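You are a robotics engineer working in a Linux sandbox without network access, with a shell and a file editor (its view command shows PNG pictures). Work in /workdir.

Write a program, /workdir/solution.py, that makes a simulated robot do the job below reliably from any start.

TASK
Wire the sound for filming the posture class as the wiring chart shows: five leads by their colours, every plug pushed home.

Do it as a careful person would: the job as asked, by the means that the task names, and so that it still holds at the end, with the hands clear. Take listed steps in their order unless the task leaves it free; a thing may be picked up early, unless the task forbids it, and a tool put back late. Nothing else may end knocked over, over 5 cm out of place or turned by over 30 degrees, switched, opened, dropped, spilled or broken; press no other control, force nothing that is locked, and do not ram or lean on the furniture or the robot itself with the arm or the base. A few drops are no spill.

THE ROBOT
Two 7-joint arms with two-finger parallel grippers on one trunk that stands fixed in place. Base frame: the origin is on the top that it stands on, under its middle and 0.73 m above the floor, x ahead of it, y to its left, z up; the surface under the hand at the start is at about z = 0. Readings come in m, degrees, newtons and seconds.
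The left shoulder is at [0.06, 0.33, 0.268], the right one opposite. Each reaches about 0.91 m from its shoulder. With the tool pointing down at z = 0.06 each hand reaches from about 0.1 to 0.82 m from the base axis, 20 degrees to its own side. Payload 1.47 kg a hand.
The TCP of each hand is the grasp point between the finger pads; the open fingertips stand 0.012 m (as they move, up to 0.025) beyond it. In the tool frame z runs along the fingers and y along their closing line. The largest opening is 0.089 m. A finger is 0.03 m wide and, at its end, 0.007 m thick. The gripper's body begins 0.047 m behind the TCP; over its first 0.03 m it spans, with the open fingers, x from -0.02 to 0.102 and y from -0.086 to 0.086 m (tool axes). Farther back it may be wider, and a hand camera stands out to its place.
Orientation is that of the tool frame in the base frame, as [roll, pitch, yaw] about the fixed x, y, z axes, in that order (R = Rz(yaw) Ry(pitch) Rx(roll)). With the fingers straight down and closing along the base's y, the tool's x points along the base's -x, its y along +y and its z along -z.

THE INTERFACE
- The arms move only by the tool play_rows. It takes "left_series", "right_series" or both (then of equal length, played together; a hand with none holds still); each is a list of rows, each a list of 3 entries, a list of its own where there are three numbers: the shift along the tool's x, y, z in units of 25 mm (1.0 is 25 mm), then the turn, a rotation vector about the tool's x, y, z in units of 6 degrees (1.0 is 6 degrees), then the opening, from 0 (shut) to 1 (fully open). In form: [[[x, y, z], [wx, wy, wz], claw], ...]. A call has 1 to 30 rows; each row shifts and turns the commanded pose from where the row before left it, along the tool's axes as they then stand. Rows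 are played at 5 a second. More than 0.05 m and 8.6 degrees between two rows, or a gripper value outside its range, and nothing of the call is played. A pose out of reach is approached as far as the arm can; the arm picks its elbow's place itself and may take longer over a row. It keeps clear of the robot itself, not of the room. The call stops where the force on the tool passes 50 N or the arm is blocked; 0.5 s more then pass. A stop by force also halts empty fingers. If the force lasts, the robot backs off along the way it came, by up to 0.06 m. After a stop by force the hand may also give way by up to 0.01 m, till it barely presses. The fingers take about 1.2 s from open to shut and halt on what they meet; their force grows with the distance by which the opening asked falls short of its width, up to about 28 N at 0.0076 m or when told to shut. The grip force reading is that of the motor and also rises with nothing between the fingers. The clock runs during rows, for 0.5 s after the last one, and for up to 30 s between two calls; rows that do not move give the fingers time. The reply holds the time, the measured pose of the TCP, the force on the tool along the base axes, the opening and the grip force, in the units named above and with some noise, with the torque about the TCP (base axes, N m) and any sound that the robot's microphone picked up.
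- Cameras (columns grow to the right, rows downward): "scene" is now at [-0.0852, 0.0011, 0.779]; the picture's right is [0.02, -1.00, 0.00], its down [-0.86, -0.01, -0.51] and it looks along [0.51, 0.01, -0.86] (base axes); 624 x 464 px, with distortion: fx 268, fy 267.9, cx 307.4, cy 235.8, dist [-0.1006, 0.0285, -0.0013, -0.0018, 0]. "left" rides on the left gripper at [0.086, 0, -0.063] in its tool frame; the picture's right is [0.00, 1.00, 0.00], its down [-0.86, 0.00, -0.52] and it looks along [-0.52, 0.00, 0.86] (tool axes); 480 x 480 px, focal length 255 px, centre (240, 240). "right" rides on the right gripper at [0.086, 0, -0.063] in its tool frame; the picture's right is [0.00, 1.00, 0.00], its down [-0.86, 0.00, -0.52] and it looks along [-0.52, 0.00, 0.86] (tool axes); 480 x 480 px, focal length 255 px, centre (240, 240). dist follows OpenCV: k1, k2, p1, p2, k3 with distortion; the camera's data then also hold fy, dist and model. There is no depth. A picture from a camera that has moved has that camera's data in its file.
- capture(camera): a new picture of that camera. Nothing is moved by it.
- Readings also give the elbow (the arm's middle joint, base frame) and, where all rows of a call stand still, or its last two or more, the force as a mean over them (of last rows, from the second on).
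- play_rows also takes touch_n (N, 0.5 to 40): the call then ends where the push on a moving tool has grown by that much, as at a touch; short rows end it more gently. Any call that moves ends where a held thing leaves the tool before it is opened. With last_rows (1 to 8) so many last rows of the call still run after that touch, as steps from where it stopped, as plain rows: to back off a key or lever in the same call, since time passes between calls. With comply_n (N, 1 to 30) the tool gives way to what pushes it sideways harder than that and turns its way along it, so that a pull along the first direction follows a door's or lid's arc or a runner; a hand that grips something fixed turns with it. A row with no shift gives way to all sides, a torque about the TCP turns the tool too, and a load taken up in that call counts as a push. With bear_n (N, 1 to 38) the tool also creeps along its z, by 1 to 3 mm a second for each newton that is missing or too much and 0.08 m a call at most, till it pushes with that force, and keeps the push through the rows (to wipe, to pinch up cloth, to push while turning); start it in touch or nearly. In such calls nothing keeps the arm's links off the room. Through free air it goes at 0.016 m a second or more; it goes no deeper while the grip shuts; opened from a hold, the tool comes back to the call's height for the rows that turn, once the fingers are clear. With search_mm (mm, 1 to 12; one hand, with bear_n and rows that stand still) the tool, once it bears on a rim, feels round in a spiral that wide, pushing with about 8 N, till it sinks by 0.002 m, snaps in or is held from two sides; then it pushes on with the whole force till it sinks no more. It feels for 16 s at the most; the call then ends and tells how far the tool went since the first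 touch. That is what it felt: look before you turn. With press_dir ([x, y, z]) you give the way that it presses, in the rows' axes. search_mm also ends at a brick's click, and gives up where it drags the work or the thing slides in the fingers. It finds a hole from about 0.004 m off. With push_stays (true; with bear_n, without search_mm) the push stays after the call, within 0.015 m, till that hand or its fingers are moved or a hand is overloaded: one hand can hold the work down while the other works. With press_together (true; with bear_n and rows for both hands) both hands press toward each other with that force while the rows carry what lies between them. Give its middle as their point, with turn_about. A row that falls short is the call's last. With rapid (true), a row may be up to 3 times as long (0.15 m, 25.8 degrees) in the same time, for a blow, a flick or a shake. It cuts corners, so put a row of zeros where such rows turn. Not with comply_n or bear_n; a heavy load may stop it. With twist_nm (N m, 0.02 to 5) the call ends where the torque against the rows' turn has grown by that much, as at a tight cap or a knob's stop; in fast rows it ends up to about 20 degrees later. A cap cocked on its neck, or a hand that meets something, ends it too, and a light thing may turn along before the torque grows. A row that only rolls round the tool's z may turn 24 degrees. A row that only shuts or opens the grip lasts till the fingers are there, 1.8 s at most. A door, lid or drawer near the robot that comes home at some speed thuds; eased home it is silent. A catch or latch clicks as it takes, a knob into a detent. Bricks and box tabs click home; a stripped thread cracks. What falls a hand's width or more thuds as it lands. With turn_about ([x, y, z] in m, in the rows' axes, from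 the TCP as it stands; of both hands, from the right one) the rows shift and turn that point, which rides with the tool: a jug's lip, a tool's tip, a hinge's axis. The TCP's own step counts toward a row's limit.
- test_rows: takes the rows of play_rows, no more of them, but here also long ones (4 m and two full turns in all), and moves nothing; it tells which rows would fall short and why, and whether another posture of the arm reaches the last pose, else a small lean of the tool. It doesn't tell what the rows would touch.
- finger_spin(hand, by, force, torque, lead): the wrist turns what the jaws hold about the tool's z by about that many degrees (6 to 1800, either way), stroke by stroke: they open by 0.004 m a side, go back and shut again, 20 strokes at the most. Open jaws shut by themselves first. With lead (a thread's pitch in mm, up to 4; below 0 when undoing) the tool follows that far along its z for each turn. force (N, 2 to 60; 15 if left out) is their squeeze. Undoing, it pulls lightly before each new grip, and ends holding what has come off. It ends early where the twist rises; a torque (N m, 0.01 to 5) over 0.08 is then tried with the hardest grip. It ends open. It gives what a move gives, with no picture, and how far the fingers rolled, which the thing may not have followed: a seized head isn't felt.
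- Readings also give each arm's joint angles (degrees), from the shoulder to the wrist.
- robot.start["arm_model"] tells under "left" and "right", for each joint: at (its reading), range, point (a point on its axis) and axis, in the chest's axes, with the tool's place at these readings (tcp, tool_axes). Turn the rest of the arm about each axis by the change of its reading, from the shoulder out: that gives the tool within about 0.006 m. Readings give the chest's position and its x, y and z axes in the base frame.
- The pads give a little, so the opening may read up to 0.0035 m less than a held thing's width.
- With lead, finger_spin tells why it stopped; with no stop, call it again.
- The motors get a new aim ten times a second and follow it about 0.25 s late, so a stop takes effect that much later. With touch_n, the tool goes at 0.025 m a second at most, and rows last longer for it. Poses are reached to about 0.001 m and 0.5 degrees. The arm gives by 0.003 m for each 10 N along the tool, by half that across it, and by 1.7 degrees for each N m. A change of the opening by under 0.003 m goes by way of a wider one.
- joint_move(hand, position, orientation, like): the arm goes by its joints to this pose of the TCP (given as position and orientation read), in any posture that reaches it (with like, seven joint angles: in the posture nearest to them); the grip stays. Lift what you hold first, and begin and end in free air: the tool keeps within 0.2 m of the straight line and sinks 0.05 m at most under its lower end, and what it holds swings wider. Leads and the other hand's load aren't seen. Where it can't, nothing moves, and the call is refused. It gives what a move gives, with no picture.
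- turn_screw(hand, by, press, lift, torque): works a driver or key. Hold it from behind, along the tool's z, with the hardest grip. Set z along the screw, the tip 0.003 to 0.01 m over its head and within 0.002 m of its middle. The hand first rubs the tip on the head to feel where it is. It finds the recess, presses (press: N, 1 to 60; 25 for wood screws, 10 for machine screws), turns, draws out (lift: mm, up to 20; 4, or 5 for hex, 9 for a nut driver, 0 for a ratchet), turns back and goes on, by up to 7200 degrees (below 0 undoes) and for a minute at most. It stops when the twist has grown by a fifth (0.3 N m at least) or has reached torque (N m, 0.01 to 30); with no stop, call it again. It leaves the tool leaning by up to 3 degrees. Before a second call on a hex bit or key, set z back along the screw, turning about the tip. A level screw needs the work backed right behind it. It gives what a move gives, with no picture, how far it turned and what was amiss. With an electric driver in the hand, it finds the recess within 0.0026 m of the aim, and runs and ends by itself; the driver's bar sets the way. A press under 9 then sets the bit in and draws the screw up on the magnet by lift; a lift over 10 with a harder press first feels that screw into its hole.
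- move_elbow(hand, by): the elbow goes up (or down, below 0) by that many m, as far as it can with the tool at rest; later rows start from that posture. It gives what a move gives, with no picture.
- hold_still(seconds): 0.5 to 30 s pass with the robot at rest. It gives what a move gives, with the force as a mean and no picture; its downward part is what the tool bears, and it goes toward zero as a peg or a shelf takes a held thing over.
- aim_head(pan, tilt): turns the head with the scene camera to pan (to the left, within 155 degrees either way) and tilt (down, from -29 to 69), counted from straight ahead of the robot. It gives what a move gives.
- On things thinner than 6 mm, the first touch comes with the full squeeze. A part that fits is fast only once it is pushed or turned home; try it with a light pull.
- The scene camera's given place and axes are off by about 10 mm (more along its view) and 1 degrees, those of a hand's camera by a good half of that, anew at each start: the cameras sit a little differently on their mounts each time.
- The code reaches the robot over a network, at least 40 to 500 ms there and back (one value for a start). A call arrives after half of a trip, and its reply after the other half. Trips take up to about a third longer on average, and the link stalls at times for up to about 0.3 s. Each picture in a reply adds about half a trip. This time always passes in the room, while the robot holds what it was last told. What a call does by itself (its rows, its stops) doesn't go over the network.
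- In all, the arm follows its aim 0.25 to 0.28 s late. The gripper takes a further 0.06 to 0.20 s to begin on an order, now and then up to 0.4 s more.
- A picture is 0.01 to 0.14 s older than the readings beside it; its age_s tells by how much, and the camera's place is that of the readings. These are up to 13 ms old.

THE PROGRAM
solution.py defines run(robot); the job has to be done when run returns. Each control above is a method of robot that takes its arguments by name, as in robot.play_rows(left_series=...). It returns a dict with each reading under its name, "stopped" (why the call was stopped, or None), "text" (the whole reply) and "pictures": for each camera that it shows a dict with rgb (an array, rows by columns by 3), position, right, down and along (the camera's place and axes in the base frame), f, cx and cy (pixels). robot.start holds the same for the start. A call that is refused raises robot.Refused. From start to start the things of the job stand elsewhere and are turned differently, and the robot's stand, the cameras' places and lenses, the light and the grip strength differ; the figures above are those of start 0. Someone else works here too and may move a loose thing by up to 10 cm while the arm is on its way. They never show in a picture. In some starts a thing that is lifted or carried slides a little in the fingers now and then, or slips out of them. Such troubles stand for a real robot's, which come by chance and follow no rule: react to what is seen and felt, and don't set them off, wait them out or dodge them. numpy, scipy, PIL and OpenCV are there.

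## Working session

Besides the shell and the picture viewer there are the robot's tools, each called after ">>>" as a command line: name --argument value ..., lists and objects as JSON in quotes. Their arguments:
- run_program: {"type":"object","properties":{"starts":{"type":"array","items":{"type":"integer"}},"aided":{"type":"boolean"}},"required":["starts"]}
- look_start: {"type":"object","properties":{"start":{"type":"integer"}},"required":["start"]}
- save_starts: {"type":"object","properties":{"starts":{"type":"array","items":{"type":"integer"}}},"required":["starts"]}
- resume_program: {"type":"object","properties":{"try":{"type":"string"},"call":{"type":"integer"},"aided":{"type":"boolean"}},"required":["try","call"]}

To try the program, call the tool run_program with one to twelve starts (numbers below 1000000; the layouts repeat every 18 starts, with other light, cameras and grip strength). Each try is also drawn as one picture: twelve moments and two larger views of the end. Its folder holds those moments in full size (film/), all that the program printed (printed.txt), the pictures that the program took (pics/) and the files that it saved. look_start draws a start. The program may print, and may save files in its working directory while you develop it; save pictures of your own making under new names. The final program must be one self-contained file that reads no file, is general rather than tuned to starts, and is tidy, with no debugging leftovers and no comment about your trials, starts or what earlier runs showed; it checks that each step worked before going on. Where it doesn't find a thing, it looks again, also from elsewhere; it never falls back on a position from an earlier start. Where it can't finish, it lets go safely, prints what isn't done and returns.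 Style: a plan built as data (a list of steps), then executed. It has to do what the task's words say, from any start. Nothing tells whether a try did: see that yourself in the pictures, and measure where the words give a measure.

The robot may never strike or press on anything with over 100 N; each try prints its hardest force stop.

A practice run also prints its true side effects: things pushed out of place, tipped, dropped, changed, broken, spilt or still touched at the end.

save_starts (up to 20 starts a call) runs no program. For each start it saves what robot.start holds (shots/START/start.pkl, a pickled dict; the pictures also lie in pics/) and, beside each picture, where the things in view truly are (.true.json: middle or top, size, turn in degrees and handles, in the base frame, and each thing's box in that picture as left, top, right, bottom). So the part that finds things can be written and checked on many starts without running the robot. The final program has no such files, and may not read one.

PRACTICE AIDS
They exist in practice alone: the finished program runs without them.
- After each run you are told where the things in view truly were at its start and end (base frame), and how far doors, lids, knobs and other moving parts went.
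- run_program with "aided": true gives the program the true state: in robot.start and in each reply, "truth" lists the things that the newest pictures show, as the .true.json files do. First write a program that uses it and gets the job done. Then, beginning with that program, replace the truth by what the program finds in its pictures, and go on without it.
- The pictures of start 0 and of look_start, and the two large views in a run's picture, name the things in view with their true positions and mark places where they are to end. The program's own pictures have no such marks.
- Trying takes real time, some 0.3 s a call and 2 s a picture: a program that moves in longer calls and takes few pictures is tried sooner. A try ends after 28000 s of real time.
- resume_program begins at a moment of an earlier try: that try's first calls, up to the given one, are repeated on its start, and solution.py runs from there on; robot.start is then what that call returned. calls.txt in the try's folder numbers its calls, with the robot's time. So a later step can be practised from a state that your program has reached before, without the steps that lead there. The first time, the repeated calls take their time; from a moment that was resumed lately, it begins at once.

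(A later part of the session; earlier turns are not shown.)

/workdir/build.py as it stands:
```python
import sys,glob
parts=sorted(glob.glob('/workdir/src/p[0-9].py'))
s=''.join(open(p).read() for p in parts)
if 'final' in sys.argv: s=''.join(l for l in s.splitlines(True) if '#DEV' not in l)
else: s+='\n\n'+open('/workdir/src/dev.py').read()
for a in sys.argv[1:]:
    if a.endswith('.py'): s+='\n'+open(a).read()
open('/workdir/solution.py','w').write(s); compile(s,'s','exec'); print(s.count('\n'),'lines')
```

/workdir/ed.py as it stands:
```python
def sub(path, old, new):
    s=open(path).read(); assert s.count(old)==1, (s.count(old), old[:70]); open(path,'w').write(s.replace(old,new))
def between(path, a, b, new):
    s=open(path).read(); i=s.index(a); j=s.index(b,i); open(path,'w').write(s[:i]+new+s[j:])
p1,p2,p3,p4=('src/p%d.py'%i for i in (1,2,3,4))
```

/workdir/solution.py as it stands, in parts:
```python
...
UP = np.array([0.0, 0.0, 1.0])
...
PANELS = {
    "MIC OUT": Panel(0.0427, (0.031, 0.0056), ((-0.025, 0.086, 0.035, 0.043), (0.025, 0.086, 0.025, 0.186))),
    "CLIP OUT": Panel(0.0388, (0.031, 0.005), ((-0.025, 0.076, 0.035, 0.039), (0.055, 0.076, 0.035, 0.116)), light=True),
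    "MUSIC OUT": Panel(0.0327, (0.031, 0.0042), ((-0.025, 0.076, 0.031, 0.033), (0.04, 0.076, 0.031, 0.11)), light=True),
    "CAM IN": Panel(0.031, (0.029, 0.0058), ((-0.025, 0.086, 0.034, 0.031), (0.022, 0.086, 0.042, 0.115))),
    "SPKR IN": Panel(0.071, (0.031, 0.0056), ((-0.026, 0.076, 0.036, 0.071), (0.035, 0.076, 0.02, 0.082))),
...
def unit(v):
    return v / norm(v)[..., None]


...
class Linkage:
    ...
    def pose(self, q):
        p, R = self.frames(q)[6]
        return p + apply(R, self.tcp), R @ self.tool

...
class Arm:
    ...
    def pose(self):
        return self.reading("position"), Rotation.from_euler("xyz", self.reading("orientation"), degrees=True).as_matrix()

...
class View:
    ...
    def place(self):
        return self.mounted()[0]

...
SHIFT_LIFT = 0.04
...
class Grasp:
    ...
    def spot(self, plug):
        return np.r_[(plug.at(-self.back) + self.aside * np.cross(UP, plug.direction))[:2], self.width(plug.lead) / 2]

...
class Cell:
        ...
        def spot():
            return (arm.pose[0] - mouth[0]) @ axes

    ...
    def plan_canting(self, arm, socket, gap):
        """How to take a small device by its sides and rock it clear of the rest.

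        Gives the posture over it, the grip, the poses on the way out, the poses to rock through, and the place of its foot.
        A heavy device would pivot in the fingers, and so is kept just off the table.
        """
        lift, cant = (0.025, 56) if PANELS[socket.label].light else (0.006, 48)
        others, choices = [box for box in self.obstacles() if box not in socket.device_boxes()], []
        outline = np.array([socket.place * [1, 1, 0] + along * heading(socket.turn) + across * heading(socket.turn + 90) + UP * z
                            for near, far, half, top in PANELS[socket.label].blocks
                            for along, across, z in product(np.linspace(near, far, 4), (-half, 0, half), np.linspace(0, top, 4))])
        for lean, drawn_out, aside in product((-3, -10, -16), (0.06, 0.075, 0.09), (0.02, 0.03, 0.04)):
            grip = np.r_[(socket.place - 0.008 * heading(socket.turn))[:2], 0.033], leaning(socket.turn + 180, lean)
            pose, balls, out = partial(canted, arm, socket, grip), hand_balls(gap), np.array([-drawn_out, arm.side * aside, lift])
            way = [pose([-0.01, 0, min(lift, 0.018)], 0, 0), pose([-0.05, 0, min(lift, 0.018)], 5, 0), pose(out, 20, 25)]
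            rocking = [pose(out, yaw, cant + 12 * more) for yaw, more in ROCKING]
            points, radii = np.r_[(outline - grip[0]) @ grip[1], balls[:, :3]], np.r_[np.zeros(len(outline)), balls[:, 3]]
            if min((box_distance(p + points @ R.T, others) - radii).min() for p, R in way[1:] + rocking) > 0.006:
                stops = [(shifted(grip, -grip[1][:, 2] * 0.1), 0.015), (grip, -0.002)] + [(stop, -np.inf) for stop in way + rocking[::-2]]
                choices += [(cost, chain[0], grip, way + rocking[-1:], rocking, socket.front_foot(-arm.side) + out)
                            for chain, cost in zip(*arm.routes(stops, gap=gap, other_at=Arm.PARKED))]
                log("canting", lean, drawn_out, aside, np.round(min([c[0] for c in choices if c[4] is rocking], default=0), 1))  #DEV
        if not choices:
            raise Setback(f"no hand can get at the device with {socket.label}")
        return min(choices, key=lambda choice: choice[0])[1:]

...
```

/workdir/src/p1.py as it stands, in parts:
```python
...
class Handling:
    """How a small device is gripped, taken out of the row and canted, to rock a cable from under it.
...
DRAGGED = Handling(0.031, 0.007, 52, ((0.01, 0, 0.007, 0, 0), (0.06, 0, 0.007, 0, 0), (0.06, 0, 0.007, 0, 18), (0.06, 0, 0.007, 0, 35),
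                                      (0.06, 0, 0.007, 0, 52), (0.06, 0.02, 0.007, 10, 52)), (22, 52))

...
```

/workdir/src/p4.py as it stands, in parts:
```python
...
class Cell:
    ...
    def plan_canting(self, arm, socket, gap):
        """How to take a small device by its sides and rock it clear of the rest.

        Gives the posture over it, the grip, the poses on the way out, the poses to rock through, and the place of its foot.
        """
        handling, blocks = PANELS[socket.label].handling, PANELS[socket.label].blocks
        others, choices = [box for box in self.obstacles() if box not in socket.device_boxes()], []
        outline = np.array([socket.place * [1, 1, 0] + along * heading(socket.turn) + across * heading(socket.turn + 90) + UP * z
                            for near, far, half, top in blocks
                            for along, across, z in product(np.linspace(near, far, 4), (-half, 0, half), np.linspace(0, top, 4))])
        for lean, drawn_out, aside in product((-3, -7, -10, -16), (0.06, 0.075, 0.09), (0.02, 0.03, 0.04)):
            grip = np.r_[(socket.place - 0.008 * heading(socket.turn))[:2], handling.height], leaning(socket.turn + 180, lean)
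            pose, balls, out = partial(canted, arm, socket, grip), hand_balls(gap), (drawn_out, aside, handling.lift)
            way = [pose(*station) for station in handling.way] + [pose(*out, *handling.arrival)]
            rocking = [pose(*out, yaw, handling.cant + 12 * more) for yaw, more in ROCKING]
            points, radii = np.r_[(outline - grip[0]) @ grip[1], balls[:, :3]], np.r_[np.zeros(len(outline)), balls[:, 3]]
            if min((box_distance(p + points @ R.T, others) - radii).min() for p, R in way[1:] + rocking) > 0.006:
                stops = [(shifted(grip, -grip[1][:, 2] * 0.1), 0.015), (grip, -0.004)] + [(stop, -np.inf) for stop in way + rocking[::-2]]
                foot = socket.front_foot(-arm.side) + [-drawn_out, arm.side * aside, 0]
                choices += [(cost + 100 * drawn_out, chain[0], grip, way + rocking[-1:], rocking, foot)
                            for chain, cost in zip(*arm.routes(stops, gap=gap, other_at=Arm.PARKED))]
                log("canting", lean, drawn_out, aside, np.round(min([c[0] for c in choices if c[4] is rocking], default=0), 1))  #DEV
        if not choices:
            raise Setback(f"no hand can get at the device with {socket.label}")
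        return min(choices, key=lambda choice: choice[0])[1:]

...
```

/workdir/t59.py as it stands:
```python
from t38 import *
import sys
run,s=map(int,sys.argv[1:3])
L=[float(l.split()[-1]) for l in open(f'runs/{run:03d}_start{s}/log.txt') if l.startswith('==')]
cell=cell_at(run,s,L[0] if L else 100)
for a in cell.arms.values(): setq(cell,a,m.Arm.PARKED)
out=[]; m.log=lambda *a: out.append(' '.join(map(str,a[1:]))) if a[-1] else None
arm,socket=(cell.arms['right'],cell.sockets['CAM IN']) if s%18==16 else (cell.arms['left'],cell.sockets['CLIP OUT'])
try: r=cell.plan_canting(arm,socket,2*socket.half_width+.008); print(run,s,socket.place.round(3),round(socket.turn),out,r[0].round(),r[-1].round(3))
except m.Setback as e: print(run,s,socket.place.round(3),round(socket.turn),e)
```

```bash
cd /workdir && cat > /tmp/e.py <<'E'
from ed import *
sub(p4,'(0.06, 0.075, 0.09)','(0.06, 0.08, 0.09)')
sub(p4,'way[1:] + rocking) > 0.006:','way[1:] + rocking) > 0.001:')
sub(p1,'(0.06, 0.02, 0.007, 10, 52)','(0.065, 0.015, 0.007, 10, 52)')
E
PYTHONPATH=. python3 /tmp/e.py; for a in "23 16" "40 52" "32 34" "51 78" "40 60"; do (timeout 500 python3 t59.py $a 2>&1 | tail -1) & done; wait; python3 build.py final; python3 lint.py | grep -v "unused local"; grep -n "DEV\|log(" solution.py | head; grep -n "def unwedge" -A75 solution.py
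```

```text
32 34 [ 0.403 -0.228  0.033] 5 ['-7 0.08 0.02 17.3', '-7 0.09 0.02 18.3', '-7 0.09 0.03 18.4'] [ 135.   46. -116.  154.   51.   54.  155.] [ 0.305 -0.225  0.   ]
40 52 [ 0.404 -0.227  0.031] 5 ['-7 0.08 0.02 15.1', '-7 0.09 0.02 16.3', '-7 0.09 0.03 16.1', '-10 0.08 0.02 16.5', '-10 0.08 0.03 16.4', '-10 0.09 0.02 17.6', '-10 0.09 0.03 18.2', '-10 0.09 0.04 18.0'] [-42. -42.  62. 154.  47.  51. 158.] [ 0.306 -0.225  0.   ]
40 60 [0.366 0.202 0.039] 0 ['-3 0.06 0.02 14.8', '-3 0.06 0.03 13.1', '-3 0.06 0.04 13.0', '-3 0.08 0.02 16.1', '-3 0.08 0.04 15.6', '-3 0.09 0.02 17.6', '-3 0.09 0.04 16.4'] [-38. -48.  62. 154.  48.  60. 167.] [0.29  0.217 0.   ]
51 78 [0.366 0.203 0.04 ] 0 ['-3 0.06 0.02 14.7', '-3 0.06 0.03 13.1', '-3 0.06 0.04 13.0', '-3 0.08 0.02 16.1', '-3 0.08 0.04 15.6', '-3 0.09 0.02 17.6', '-3 0.09 0.04 16.4'] [-38. -48.  62. 154.  48.  60. 167.] [0.29  0.218 0.   ]
23 16 [ 0.404 -0.227  0.031] 5 ['-7 0.08 0.02 15.1', '-7 0.09 0.02 16.3', '-7 0.09 0.03 16.1', '-10 0.08 0.02 16.5', '-10 0.08 0.03 16.4', '-10 0.09 0.02 17.6', '-10 0.09 0.03 18.2', '-10 0.09 0.04 18.0'] [-42. -42.  62. 154.  47.  51. 158.] [ 0.306 -0.225  0.   ]
1947 lines
unused globals {'run'}
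foreign attrs on self/arm/cell/socket: set()
1798:    def unwedge(self, socket, plug):
1799-        """Frees a cable that is wedged at a small device's foot: one hand rocks the device, the other pulls the far plug."""
1800-        puller = self.arms[HANDS[int(plug.shoulder[1] < socket.place[1])]]
1801-        holder, gap = puller.other, 2 * socket.half_width + 0.008
1802-        self.pick(self.close_in(plug, partial(self.plan_shifting, PULLING_GRASPS, [puller], []), []))
1803-        start = puller.pose
1804-        puller.rise(start[0][2] + 0.015)
1805-        puller.slide(shifted(puller.pose, heading(90) * holder.side * 0.03), touch_n=3)
1806-        posture, grip, poses, rocking, foot = self.plan_canting(holder, socket, gap)
1807-        holder.set_gap(gap)
1808-        holder.travel([posture])
1809-        way = []
1810-        try:
1811-            if not holder.slide(shifted(grip, UP * 0.013), touch_n=5):
1812-                holder.set_gap(gap - 0.005)
1813-                holder.slide(grip, step=0.003, touch_n=8)
1814-            if norm(holder.pose[0] - grip[0]) > 0.005:
1815-                raise Setback(f"the hand met something at the device with {socket.label}")
1816-            holder.set_gap(0.0)
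1817-            if holder.gap < gap - 0.018:
1818-                raise Setback(f"the fingers missed the device with {socket.label}")
1819-            for pose in poses:
1820-                if holder.slide(pose, step=0.004, touch_n=15):
1821-                    raise Setback(f"the device with {socket.label} met something")
1822-                way.append(pose)
1823-            if self.pull_free(puller, foot, rocking):
1824-                self.trapped.discard(plug.lead)
1825-        finally:
1826-            self.put_back(holder, grip, way, gap - 0.003)
1827-        puller.holding.plug = puller.holding.plug.carried(at_level(start, 0), (puller.pose[0] * [1, 1, 0], start[1]))
1828-        self.lay_down(puller)
1829-
1830-    def put_back(self, arm, grip, way, gap):
1831-        """Takes a gripped device back along its way, high enough to leave the cable behind, and lets go of it in its place."""
1832-        if arm.opening == 0 and arm.gap > gap / 2:
1833-            for pose in way[::-1] + [shifted(grip, UP * 0.008)]:
1834-                arm.slide(pose, step=0.004, touch_n=15)
1835-            arm.slide(shifted(grip, -UP * 0.002), step=0.002, touch_n=20)
1836-            arm.let_go(gap)
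1837-        arm.slide(shifted(arm.pose, -grip[1][:, 2] * 0.1))
1838-        arm.rise(0.2)
1839-        arm.park()
1840-
1841-    def wedged_lead(self):
1842-        """The socket of a small device under which a cable runs, with that lead's farther plug; None if there is none."""
1843-        for lead in LEADS:
1844-            plugs = self.find_plugs(lead)
1845-            for plug in plugs:
1846-                course = [plug.at(-BODY), plug.at(-BODY - RELIEF)] + cable_behind(self.views, plug, 0.09)
1847-                onward = course[-1] + heading(azimuth_of(course[-1] - course[-2])) * np.arange(0, 0.115 - 0.01 * len(course), 0.005)[:, None]
1848-                for socket in self.sockets.values():
1849-                    if not socket.on_mixer and box_distance(onward, socket.device_boxes()[:1]).min() == 0:
1850-                        return socket, max(plugs, key=lambda other: norm(other.shoulder - socket.place))
1851-        return None
1852-
1853-    def free_leads(self):
1854-        """Sees to it that no lead runs under a small device, which it would drag along; one that cannot be held is left alone."""
1855-        self.look_over()
1856-        wedged, self.trapped = self.wedged_lead(), set()
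1857-        if wedged:
1858-            socket, plug = wedged
1859-            self.trapped = {plug.lead}
1860-            if PANELS[socket.label].handling:
1861-                self.track(socket)
1862-                self.unwedge(socket, plug)
1863-                self.look_over()
1864-                self.track(socket)
1865-                if self.trapped:
1866-                    raise Setback(f"the {plug.lead.colour} lead is still held under the device with {socket.label}")
1867-
1868-    def top_first(self, leads):
1869-        """The leads in an order in which those on top come first, else as near to the given one as may be."""
1870-        under = {lead: overlaid(self.views, lead) for lead in leads}
1871-        return min(permutations(leads), key=lambda order: sum(min(under[first][later], 20) + 2 * (leads.index(first) > leads.index(later))
1872-                                                              for first, later in combinations(order, 2)))
1873-
```

```bash
cd /workdir && sed -n 36,100p solution.py; echo ......; sed -n 140,345p solution.py
```

```text
@dataclass(frozen=True)
class Lead:
    """A lead's colour and length, and the size of the plugs at its ends."""
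    colour: str
    hue: float
    saturation: float
    length: float
    radius: float
    pin: float
    pin_radius: float


@dataclass(frozen=True)
class Handling:
    """How a small device is gripped, taken out of the row and canted, to rock a cable from under it.

    Its way is made of stations (drawn out, aside, lift, yaw, cant); it arrives with a yaw and a cant.
    """
    height: float
    lift: float
    cant: float
    way: tuple
    arrival: tuple


@dataclass(frozen=True)
class Panel:
    """What surrounds a socket: its height, its lettering's size, and blocks (from, to, half width, top) behind it.

    A device without a handling cannot be held safely in one hand.
    """
    top: float
    lettering: tuple
    blocks: tuple
    handling: Handling = None


RED = Lead("red", 3, 0.52, 0.61, 0.0075, 0.030, 0.0032)
YELLOW = Lead("yellow", 51, 0.56, 0.49, 0.006, 0.014, 0.0018)
GREEN = Lead("green", 124, 0.34, 0.45, 0.006, 0.014, 0.0018)
BLUE = Lead("blue", 222, 0.44, 0.45, 0.006, 0.014, 0.0018)
PURPLE = Lead("purple", 267, 0.35, 0.54, 0.0075, 0.030, 0.0032)
LEADS = (RED, YELLOW, GREEN, BLUE, PURPLE)

CARRIED = Handling(0.033, 0.025, 56, ((0.01, 0, 0.018, 0, 0), (0.05, 0, 0.018, 5, 0)), (20, 25))
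DRAGGED = Handling(0.031, 0.007, 52, ((0.01, 0, 0.007, 0, 0), (0.06, 0, 0.007, 0, 0), (0.06, 0, 0.007, 0, 18), (0.06, 0, 0.007, 0, 35),
                                      (0.06, 0, 0.007, 0, 52), (0.065, 0.015, 0.007, 10, 52)), (22, 52))

MIXER_BLOCKS = ((-0.025, 0.086, 0.024, 0.049), (0.03, 0.086, 0.024, 0.06))
PANELS = {
    "MIC OUT": Panel(0.0427, (0.031, 0.0056), ((-0.025, 0.086, 0.035, 0.043), (0.025, 0.086, 0.025, 0.186))),
    "CLIP OUT": Panel(0.0388, (0.031, 0.005), ((-0.025, 0.076, 0.035, 0.039), (0.055, 0.076, 0.035, 0.116)), CARRIED),
    "MUSIC OUT": Panel(0.0327, (0.031, 0.0042), ((-0.025, 0.076, 0.031, 0.033), (0.04, 0.076, 0.031, 0.11)), CARRIED),
    "CAM IN": Panel(0.031, (0.029, 0.0058), ((-0.025, 0.086, 0.034, 0.031), (0.022, 0.086, 0.042, 0.115)), DRAGGED),
    "SPKR IN": Panel(0.071, (0.031, 0.0056), ((-0.026, 0.076, 0.036, 0.071), (0.035, 0.076, 0.02, 0.082))),
    "CLIP": Panel(0.0489, (0.019, 0.0058), MIXER_BLOCKS),
    "MIC": Panel(0.0489, (0.015, 0.0058), MIXER_BLOCKS),
    "MUSIC": Panel(0.0489, (0.0265, 0.0058), MIXER_BLOCKS),
    "SPKR": Panel(0.0489, (0.0225, 0.0058), MIXER_BLOCKS),
    "CAM": Panel(0.0489, (0.0185, 0.0058), MIXER_BLOCKS),
}


......
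    def carried(self, before, after):
        """The plug, had it gone with a hand from one pose to another."""
        R = after[1] @ before[1].T
        return Plug(self.lead, after[0] + R @ (self.shoulder - before[0]), R @ self.direction)


@dataclass
class Hold:
    """What a hand has taken: the plug as it lay, the grasp, the fingers' gap, and the plug in the tool's axes."""
    plug: Plug
    grasp: object
    gap: float
    held: Plug
    caught: bool = False


class Setback(Exception):
    """A step did not work out; the message says what was seen or felt."""


class Refusal(Setback):
    """The robot would not carry out a call."""


# ---------------------------------------------------------------- geometry

def norm(v):
    return np.linalg.norm(v, axis=-1)


def unit(v):
    return v / norm(v)[..., None]


def dot(a, b):
    return np.sum(a * b, axis=-1)


def apply(R, v):
    return (R @ np.asarray(v, float)[..., None])[..., 0]


def inverse(R):
    return np.swapaxes(R, -1, -2)


def wrap(degrees):
    return (degrees + 180) % 360 - 180


def heading(azimuth):
    a = np.radians(azimuth)
    return np.stack([np.cos(a), np.sin(a), 0 * a], axis=-1)


def azimuth_of(v):
    return np.degrees(np.arctan2(v[..., 1], v[..., 0]))


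def axis_rotation(axis, radians):
    a = np.asarray(radians, float)[..., None, None]
    K = np.cross(np.eye(3), np.asarray(axis, float)[..., None, :])
    return np.eye(3) + np.sin(a) * K + (1 - np.cos(a)) * (K @ K)


def angle_about(axis, a, b):
    """The turn about the axis that brings a towards b, in radians."""
    return np.arctan2(dot(axis, np.cross(a, b)), dot(a, b) - dot(a, axis) * dot(b, axis))


def angles_for_dot(axis, a, b, value):
    """Both turns of a about the axis after which its product with b has that value."""
    fixed = dot(a, axis) * dot(b, axis)
    c, s = dot(a, b) - fixed, dot(b, np.cross(axis, a))
    with np.errstate(invalid="ignore", divide="ignore"):
        spread = np.arccos((value - fixed) / np.hypot(c, s))
    return np.stack([np.arctan2(s, c) + spread, np.arctan2(s, c) - spread])


def leaning(azimuth, lean):
    """A hand with its camera on the azimuth's side, the fingers leaning that way from straight down."""
    d, a = heading(azimuth), np.radians(lean)
    x, z = d * np.cos(a) + UP * np.sin(a), d * np.sin(a) - UP * np.cos(a)
    return np.stack([x, np.cross(z, x), z], axis=1)


def shifted(pose, by):
    return pose[0] + by, pose[1]


def turn_between(R, other):
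    return np.degrees(Rotation.from_matrix(inverse(R) @ other).magnitude())


def box_distance(points, boxes):
    """Distance of each point to the nearest upright box (x, y, azimuth, half length, half width, top)."""
    boxes = np.asarray(boxes, float)
    dx, dy = points[..., None, 0] - boxes[:, 0], points[..., None, 1] - boxes[:, 1]
    c, s = np.cos(np.radians(boxes[:, 2])), np.sin(np.radians(boxes[:, 2]))
    u = np.maximum(np.abs(dx * c + dy * s) - boxes[:, 3], 0)
    v = np.maximum(np.abs(dy * c - dx * s) - boxes[:, 4], 0)
    w = np.maximum(points[..., None, 2] - boxes[:, 5], 0)
    return np.sqrt((u * u + v * v + w * w).min(axis=-1))


# ---------------------------------------------------------------- the arms

def hand_balls(gap):
    """Balls (x, y, z, radius) in the tool frame that cover the gripper, its camera and the wrist."""
    balls = [(0.094, 0, -0.082, 0.022), (0.058, 0, -0.11, 0.016), (-0.04, 0, -0.105, 0.028),
             (0, 0, -0.068, 0.023), (0, 0, -0.165, 0.047), (0, 0, -0.205, 0.055), (0, 0, -0.247, 0.06)]
    for side in (-1, 1):
        pad = side * gap / 2
        balls += [(x, pad + side * 0.0035, 0.0215, 0.004) for x in (-0.0115, 0, 0.0115)]
        balls += [(x, pad + side * 0.006, z, 0.008) for x in (-0.008, 0.008) for z in (0.008, -0.008)]
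        balls += [(x, pad + side * y, z, 0.009) for x in (-0.007, 0.007) for y, z in ((0.012, -0.022), (0.026, -0.037))]
        balls += [(0, pad + side * 0.029, -0.056, 0.014)]
        balls += [(0, side * 0.029, z, r) for z, r in ((-0.068, 0.024), (-0.095, 0.029), (-0.125, 0.034))]
    return np.array(balls, float)


class Linkage:
    """Forward and inverse kinematics of one arm, from the model that the robot gives."""

    LINK_RADII = np.array([0.065, 0.065, 0.065, 0.08, 0.065, 0.06, 0.055, 0.05, 0.055])

    def __init__(self, model, chest):
        self.at = np.array(model["at"])
        self.low, self.high = np.array(model["range"]).T
        self.points = np.array(model["point"]) + chest
        self.axes = unit(np.array(model["axis"]))
        self.tcp = np.array(model["tcp"]) + chest
        self.tool = np.array(model["tool_axes"]).T
        self.shoulder = self.points[0]

    def frames(self, q):
        turns = np.radians(q - self.at)
        R, p, frames = np.eye(3), np.zeros(3), []
        for j, (axis, point) in enumerate(zip(self.axes, self.points)):
            step = axis_rotation(axis, turns[..., j])
            p, R = p + apply(R, point - apply(step, point)), R @ step
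            frames.append((p, R))
        return frames

    def pose(self, q):
        p, R = self.frames(q)[6]
        return p + apply(R, self.tcp), R @ self.tool

    def balls(self, q, gap):
        """Centres and radii of balls over the links (first) and the hand, for postures q."""
        frames = self.frames(q)
        upper, elbow, wrist = (frames[j][0] + apply(frames[j][1], self.points[j]) for j in (2, 3, 4))
        forearm = apply(frames[4][1], self.axes[4])
        forearm = forearm * np.sign(dot(forearm, elbow - wrist))[..., None]
        links = [self.shoulder + (upper - self.shoulder) * part for part in (0.35, 0.7, 1.0)] + [elbow]
        links += [wrist + forearm * back for back in (0.3, 0.22, 0.15, 0.075, 0.0)]
        hand = hand_balls(gap)
        p, R = frames[6]
        on_hand = p[..., None, :] + (self.tcp + hand[:, :3] @ self.tool.T) @ inverse(R)
        return np.concatenate([np.stack(links, axis=-2), on_hand], axis=-2), np.r_[self.LINK_RADII, hand[:, 3]]

    def base_balls(self, q):
        """Centres and radii of balls over the column and the shoulder, which bulges to one side."""
        (_, swivel), _, (p, R) = self.frames(q)[:3]
        bulge = self.shoulder - np.sign(self.shoulder[1]) * 0.06 * apply(swivel, self.axes[1])
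        upper = unit(p + apply(R, self.points[2]) - self.shoulder)
        column = [self.shoulder * [1, 1, part] + 0 * bulge for part in (0.15, 0.45, 0.75, 1.0)]
        return np.stack(column + [bulge, bulge + 0.1 * upper], axis=-2), np.array([0.07, 0.075, 0.08, 0.08, 0.08, 0.07])

    def postures(self, pose):
        """The postures that reach the pose, solved in closed form for each angle of the last joint."""
        a, elbow, wrist = self.axes, self.points[3], self.points[4]
        t7 = np.radians(np.arange(self.low[6], self.high[6], 3.0) - self.at[6])
        whole = pose[1] @ self.tool.T
        G = whole @ axis_rotation(a[6], -t7)
        reach = pose[0] + whole @ (self.points[6] - self.tcp) + apply(G, wrist - self.points[6]) - self.shoulder
        fore, upper = wrist - elbow, self.shoulder - elbow
        t4 = angles_for_dot(a[3], fore, upper, (fore @ fore + upper @ upper - dot(reach, reach)) / 2)
        R4 = axis_rotation(a[3], t4)
        aim = axis_rotation(unit(unit(apply(R4, fore) - upper) + unit(reach)), np.pi)
        swivel = angles_for_dot(unit(reach), apply(aim @ R4, a[4]), apply(G, a[5]), 0.0)
        R3 = axis_rotation(unit(reach), swivel) @ aim
        rest = inverse(R3 @ R4) @ G
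        t5 = angle_about(a[4], a[5], apply(rest, a[5]))
        t6 = -angle_about(a[5], a[4], apply(inverse(rest), a[4]))
        t2 = angles_for_dot(a[1], a[2], a[0], dot(apply(R3, a[2]), a[0]))
        R2 = axis_rotation(a[1], t2)
        t1 = angle_about(a[0], apply(R2, a[2]), apply(R3, a[2]))
        t3 = angle_about(a[2], a[1], apply(inverse(axis_rotation(a[0], t1) @ R2) @ R3, a[1]))
        q = np.degrees(np.stack(np.broadcast_arrays(t1, t2, t3, t4, t5, t6, t7), axis=-1)).reshape(-1, 7)
        middle = (self.low + self.high) / 2
        q = wrap(q + self.at - middle) + middle
        usable = np.all((q > self.low + 6) & (q < self.high - 6), axis=1)
        return q[usable & (q[:, 5] > 10) & (np.abs(q[:, [0, 2, 4]]).max(axis=1) < 140)]

    def strain(self, q):
        """How awkward a posture is: twisted, or near the end of a joint."""
        margin = np.minimum(q - self.low, self.high - q)
        twist = (q[..., 2] / 60) ** 2 + (q[..., 4] / 80) ** 2 + (q[..., 1] / 90) ** 2
        return twist + 6 * np.exp(-margin / 12).sum(axis=-1) + 6 * np.exp(-np.abs(q[..., 5]) / 15)


class Arm:
    """One arm with its gripper and camera; long moves are planned by joints, short ones are straight."""

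    TRUNK = [(-0.02, 0, 0, 0.03, 0.03, 0.9), (0.0, 0, 0, 0.09, 0.03, 0.13), (0.02, 0, 0, 0.05, 0.05, 0.07)]
```

```bash
cd /workdir && grep -v '#DEV' src/p2.py; awk 'length>150' solution.py | wc -l; grep -nE "#" solution.py | grep -v -- "-----" | head; tail -48 solution.py
```

```text
# ---------------------------------------------------------------- pictures

class View:
    """A hand camera's picture; its pose includes the arm's present estimate of the camera's mounting error."""

    def __init__(self, picture, arm):
        self.arm, self.rgb = arm, np.asarray(picture["rgb"])
        self.given_place = np.array(picture["position"], float)
        self.given_axes = np.stack([picture["right"], picture["down"], picture["along"]], axis=1).astype(float)
        self.focal, self.middle = picture["f"], np.array([picture["cx"], picture["cy"]])
        self.hand_pose, self.gap = arm.pose, arm.gap
        self.tints = {}

    def mounted(self, mount=None):
        mount = self.arm.mount if mount is None else mount
        return self.given_place + self.given_axes @ mount[:3], self.given_axes @ Rotation.from_rotvec(mount[3:]).as_matrix()

    @property
    def place(self):
        return self.mounted()[0]

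    def project(self, points, mount=None):
        """Column and row of points, counted from the middle of the first pixel."""
        place, axes = self.mounted(mount)
        local = (points - place) @ axes
        return self.focal * local[..., :2] / np.maximum(local[..., 2:], 1e-3) + self.middle - 0.5

    def ray(self, pixel):
        return unit(self.mounted()[1] @ np.r_[(pixel + 0.5 - self.middle) / self.focal, 1.0])

    def at_height(self, pixel, z):
        ray = self.ray(pixel)
        return self.place + ray * (z - self.place[2]) / ray[2]

    def sees(self, points, border=5):
        pixels = self.project(points)
        return np.all((pixels > border) & (pixels < np.array(self.rgb.shape[1::-1]) - 1 - border), axis=-1)

    def sample(self, image, points, outside=0.0):
        pixels = self.project(points).astype(np.float32)
        return cv2.remap(image, pixels[..., 0], pixels[..., 1], cv2.INTER_LINEAR,
                         borderMode=cv2.BORDER_CONSTANT, borderValue=outside)

    @property
    def grey(self):
        return self.rgb.astype(np.float32).mean(axis=2)

    def tint(self, lead):
        """How fully each pixel has the lead's colour, from 0 to 1."""
        if lead not in self.tints:
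            rgb = cv2.GaussianBlur(self.rgb.astype(np.float32), (0, 0), 0.6) / self.arm.white.astype(np.float32)
            chroma = rgb @ np.exp(1j * np.radians(np.array([0, 120, 240]) - lead.hue)).astype(np.complex64)
            pure = chroma.real - 3.5 * np.maximum(np.abs(chroma.imag) - 0.14 * chroma.real - 3, 0)
            self.tints[lead] = np.clip((pure / (rgb.max(axis=2) + 25) / lead.saturation - 0.15) / 0.7, 0, 1)
        return self.tints[lead]

    @cached_property
    def unhidden(self):
        """1 where no finger covers the picture, else 0."""
        (p, R), mask = self.hand_pose, np.ones(self.rgb.shape[:2], np.float32)
        for side in (-1, 1):
            for xs, ys, zs in (((-0.016, 0.016), (0, 0.009), (-0.02, 0.026)), ((-0.018, 0.018), (0.002, 0.042), (-0.06, -0.018))):
                corners = np.array([(x, side * (self.gap / 2 + y), z) for x, y, z in product(xs, ys, zs)])
                pixels = np.round(self.project(p + corners @ R.T)).astype(np.int32)
                cv2.fillConvexPoly(mask, cv2.convexHull(pixels), 0.0)
        return mask


def sheet(centre, ahead, left, half_length, half_width, step):
    """Points of a flat sheet: the rows run against the first direction, the columns against the second."""
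    rows, columns = (step * np.arange(round(half / step), -round(half / step) - 1, -1) for half in (half_length, half_width))
    return centre + rows[:, None, None] * ahead + columns[None, :, None] * left


def level_grid(centre, half_length, half_width, step, azimuth=0.0):
    return sheet(centre, heading(azimuth), heading(azimuth + 90), half_length, half_width, step)


def correlation(image, pattern, least_contrast):
    """Normalised correlation with a pattern of odd size, centred on each pixel; low where the image is flat."""
    pattern = (pattern - pattern.mean()) / pattern.std() / pattern.size
    size = pattern.shape[::-1]
    variance = cv2.blur(image * image, size) - cv2.blur(image, size) ** 2
    return cv2.filter2D(image, -1, pattern.astype(np.float32)) / np.sqrt(np.maximum(variance, least_contrast ** 2))


def peaks(score, least, apart):
    """Local maxima as (row, column, value), to a fraction of a pixel, best first."""
    tops = (score == cv2.dilate(score, np.ones((apart, apart), np.uint8))) & (score > least)
    found = []
    for i, j in np.argwhere(tops[1:-1, 1:-1]) + 1:
        offsets = [(a - c) / (2 * min(a - 2 * b + c, -1e-9)) for a, b, c in (score[i - 1:i + 2, j], score[i, j - 1:j + 2])]
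        found.append((i + offsets[0], j + offsets[1], float(score[i, j])))
    return sorted(found, key=lambda peak: -peak[2])


def grid_point(grid, row, column):
    return grid[0, 0] + (grid[1, 0] - grid[0, 0]) * row + (grid[0, 1] - grid[0, 0]) * column


def colour_cast(views):
    """The colour of the pale table in these pictures, relative to grey."""
    pixels = np.concatenate([view.rgb[:270:4, ::4].reshape(-1, 3) for view in views]).astype(float)
    brightness = pixels.mean(axis=1)
    pale = (brightness > np.median(brightness)) & (pixels.max(axis=1) < 250)
    return np.median(pixels[pale] / brightness[pale, None], axis=0) if pale.any() else np.ones(3)


# ---------------------------------------------------------------- sockets

def find_rings(view, centre, half_length, half_width, scales=(1.0,), least=0.84):
    """Pixels of the white socket rings that show about a level area, best first."""
    step = 0.0006
    grid = level_grid(centre, half_length + 0.014, half_width + 0.014, step)
    image = view.sample(view.grey, grid)
    score = np.zeros_like(image)
    for scale in scales:
        half = round(1.35 * RING_RADIUS * scale / step)
        r = np.hypot(*np.mgrid[-half:half + 1, -half:half + 1]) * step / scale
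        for hole in HOLE_RADII:
            ring = np.clip((RING_RADIUS - r) / 0.0016 + 0.5, 0, 1) * np.clip((r - hole) / 0.0016 + 0.5, 0, 1)
            score = np.maximum(score, correlation(image, ring, 12))
    spots = [grid_point(grid, row, column) for row, column, _ in peaks(score, least, 21)]
    return [view.project(spot) for spot in spots if view.sees(spot, 14)]


def nearest_point(places, rays):
    across = np.eye(3) - rays[:, :, None] * rays[:, None, :]
    return np.linalg.solve(across.sum(axis=0) + 1e-9 * np.eye(3), apply(across, places).sum(axis=0))


def group_sightings(sightings, tolerance, least_views):
    """Sorts (view, pixel) sightings into groups whose rays meet in one point on top of a device."""
    places = np.array([view.place for view, _ in sightings])
    rays = np.array([view.ray(pixel) for view, pixel in sightings])
    heights = np.arange(0.02, 0.1, tolerance / 3)
    trials = (places[:, None] + rays[:, None] * ((heights - places[:, 2:]) / rays[:, 2:])[..., None]).reshape(-1, 3)
    misses = norm(np.cross(trials[:, None] - places, rays))
    groups = []
    while True:
        best = np.maximum(1 - (misses / tolerance) ** 2, 0).sum(axis=1).argmax()
        members = {}
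        for i in np.argsort(-misses[best]):
            if misses[best, i] < tolerance:
                members[sightings[i][0]] = i
        chosen = list(members.values())
        if len(chosen) < least_views:
            return groups
        misses[:, chosen] = np.inf
        if norm(np.cross(rays[chosen][:, None], rays[chosen])).max() > 0.2:
            groups.append((nearest_point(places[chosen], rays[chosen]), [sightings[i] for i in chosen]))


def calibrate(arms, groups):
    """Fits both cameras' mounting errors and the rings' places to the sightings; gives the typical miss in pixels."""
    by_view = {}
    for k, (_, sightings) in enumerate(groups):
        for view, pixel in sightings:
            by_view.setdefault(view, []).append((k, *pixel))
    by_view = {view: np.array(rows) for view, rows in by_view.items()}

    def misses(x):
        mounts, points = dict(zip(arms, x[:12].reshape(2, 6))), x[12:].reshape(-1, 3)
        errors = [view.project(points[rows[:, 0].astype(int)], mounts[view.arm]) - rows[:, 1:] for view, rows in by_view.items()]
        return np.r_[np.concatenate(errors).ravel() / 0.25, x[:12] / np.tile([0.008] * 3 + [0.015] * 3, 2)]

    guess = np.concatenate([arm.mount for arm in arms] + [point for point, _ in groups])
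    fit = least_squares(misses, guess, loss="soft_l1", x_scale=0.001, max_nfev=60)
    for arm, mount in zip(arms, fit.x[:12].reshape(2, 6)):
        arm.mount = mount
    return np.median(np.abs(fit.fun[:-12])) * 0.25


def label_pattern(label, step):
    """The word as it is printed before its socket, white on black."""
    sheet = Image.new("L", (400, 80))
    ImageDraw.Draw(sheet).text((10, 10), label, fill=255, font=ImageFont.load_default(48), stroke_width=1)
    width, height = PANELS[label].lettering
    word = np.asarray(sheet.crop(sheet.getbbox()).resize((round(width / step), round(height / step)), Image.BOX), np.float32)
    rows, columns = (round(size / step) + 1 - have for size, have in zip((0.009, 0.036), word.shape))
    word = np.pad(word, ((rows // 2, rows - rows // 2), (columns // 2, columns - columns // 2)))
    return cv2.GaussianBlur(word, (0, 0), 0.0007 / step)


def read_label(place, views, labels):
    """For each label: how well it matches the print before the ring, and the device's turn at the best match."""
    step, turns = 0.0005, np.arange(-60, 61, 2.5)
    patterns, greys = [label_pattern(label, step) for label in labels], [view.grey for view in views]
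    scores = []
    for turn in turns:
        grid = level_grid(place - heading(turn) * LABEL_AHEAD, 0.005, 0.019, step, turn)
        strip = np.mean([view.sample(grey, grid) for view, grey in zip(views, greys)], axis=0)
        scores.append([cv2.matchTemplate(strip, pattern, cv2.TM_CCOEFF_NORMED).max() for pattern in patterns])
    return np.max(scores, axis=0), turns[np.argmax(scores, axis=0)]


def name_sockets(groups, least_merit):
    """Gives each label the ring whose print and height suit it, where there is one."""
    labels = list(PANELS)
    if not groups:
        return {}
    readings = [read_label(place, [view for view, _ in sightings], labels) for place, sightings in groups]
    tops = np.array([PANELS[label].top for label in labels])
    merit = np.array([match - np.minimum(np.abs(place[2] - tops) / 0.02, 1) for (match, _), (place, _) in zip(readings, groups)])
    merit = np.maximum(merit, least_merit)
    return {labels[j]: Socket(labels[j], groups[i][0], readings[i][1][j])
            for i, j in zip(*linear_sum_assignment(-merit)) if merit[i, j] > least_merit}


1
    words: str
    action: object
    arguments: tuple = ()


PREPARING = [Step("find the sockets", Cell.survey, (set(PANELS),))]
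FREEING = [Step("free the leads that run under a device", Cell.free_leads)]
FINISHING = [Step("take the hands clear", Cell.withdraw)]
ROUNDS, TRIES, TIME_LIMIT = 4, 4, 4000


def wiring_plan(cell):
    """The steps still to do, lead by lead; each lead goes into its device first, which keeps the cable off the mixer."""
    steps = [Step(f"plug the {lead.colour} lead into {label}", Cell.connect, (lead, label, partner))
             for lead in cell.top_first([lead for lead in CHART if lead not in cell.trapped])
             for label, partner in permutations(CHART[lead]) if not cell.sockets[label].home]
    return steps and steps + [Step("look the wiring over", Cell.inspect)]


def execute(cell, plan):
    """Carries out the steps in turn; a step that meets a setback is tried again, and then passed over."""
    for step in plan:
        for _ in range(TRIES):
            if cell.reading["time"] > TIME_LIMIT and step not in FINISHING:
                break
            try:
                step.action(cell, *step.arguments)
                break
            except Setback as setback:
                print(f"Setback in the step '{step.words}': {setback}.")
                with suppress(Setback):
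                    cell.recover()


def run(robot):
    cell = Cell(robot)
    for arm in cell.arms.values():
        arm.rise(0.28)
    execute(cell, PREPARING)
    if cell.sockets:
        execute(cell, FREEING)
        for _ in range(ROUNDS):
            execute(cell, wiring_plan(cell))
    execute(cell, FINISHING)
    for lead in cell.trapped:
        print(f"The {lead.colour} lead is held fast under a device and was left there.")
    missing = [label for label in PANELS if label not in cell.sockets or not cell.sockets[label].home]
    print("Not done: no plug is home in " + ", ".join(missing) + "." if missing else "All ten plugs are home.")
```

```bash
cd /workdir && awk 'length>140 {print FILENAME": "FNR": "length}' solution.py; cat > /tmp/e.py <<'E'
from ed import *
between(p1,'DRAGGED = ','MIXER_BLOCKS = ((','''DRAGGED = Handling(0.031, 0.007, 52, ((0.01, 0, 0.007, 0, 0), *((0.06, 0, 0.007, 0, cant) for cant in (0, 18, 35, 52)),
                                      (0.065, 0.015, 0.007, 10, 52)), (22, 52))

''')
sub(p4,'''        handling, blocks = PANELS[socket.label].handling, PANELS[socket.label].blocks
''','''        handling = PANELS[socket.label].handling
''')
sub(p4,'for near, far, half, top in blocks\n','for near, far, half, top in PANELS[socket.label].blocks\n')
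E
PYTHONPATH=. python3 /tmp/e.py; python3 build.py final; python3 lint.py | grep -v "unused local"; awk 'length>150' solution.py; timeout 300 python3 t59.py 40 52 | tail -1; rm -rf src_v8; cp -r src src_v8; cp solution.py /tmp/final_v8.py; cp solution.py final_v8.py; ls runs/051_start85 runs/051_start85/film | head -30
```

```text
solution.py: 1143: 142
solution.py: 1298: 145
solution.py: 1529: 154
solution.py: 1847: 141
1947 lines
unused globals {'run'}
foreign attrs on self/arm/cell/socket: set()
            above = UP * np.clip(arm.pose[0][2] - pose[0][2], lift, max(lift, 0.1)) + 0.4 * (lift - SHIFT_LIFT) * unit(place.shoulder - grasp.spot(place))
40 52 [ 0.404 -0.227  0.031] 5 ['-7 0.08 0.02 15.1', '-7 0.09 0.02 16.3', '-7 0.09 0.03 16.1', '-10 0.08 0.02 16.5', '-10 0.08 0.03 16.4', '-10 0.09 0.02 17.6', '-10 0.09 0.03 18.2', '-10 0.09 0.04 18.0'] [-42. -42.  62. 154.  47.  51. 158.] [ 0.306 -0.225  0.   ]
runs/051_start85:
calls.txt
film
film.png
log.txt
pics
printed.txt
solution.py

runs/051_start85/film:
00_0s.png
01_49s.png
02_131s.png
03_210s.png
04_331s.png
05_511s.png
06_806s.png
07_997s.png
08_1279s.png
09_1575s.png
10_2156s.png
11_2416s.png
```

```bash
cd /workdir && cat > /tmp/e.py <<'E'
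from ed import *
sub(p4,'''            above = UP * np.clip(arm.pose[0][2] - pose[0][2], lift, max(lift, 0.1)) + 0.4 * (lift - SHIFT_LIFT) * unit(place.shoulder - grasp.spot(place))
''','''            beyond = 0.4 * (lift - SHIFT_LIFT) * unit(place.shoulder - grasp.spot(place))
            above = UP * np.clip(arm.pose[0][2] - pose[0][2], lift, max(lift, 0.1)) + beyond
''')
E
PYTHONPATH=. python3 /tmp/e.py; python3 build.py final; python3 lint.py | grep -v "unused local"; rm -rf src_v8; cp -r src src_v8; cp solution.py final_v8.py; python3 -c "import solution; print(solution.run, solution.DRAGGED)"; grep -c "open(" solution.py
```

```text
1948 lines
unused globals {'run'}
foreign attrs on self/arm/cell/socket: set()
<function run at 0x7f45f1f19d00> Handling(height=0.031, lift=0.007, cant=52, way=((0.01, 0, 0.007, 0, 0), (0.06, 0, 0.007, 0, 0), (0.06, 0, 0.007, 0, 18), (0.06, 0, 0.007, 0, 35), (0.06, 0, 0.007, 0, 52), (0.065, 0.015, 0.007, 10, 52)), arrival=(22, 52))
0
```

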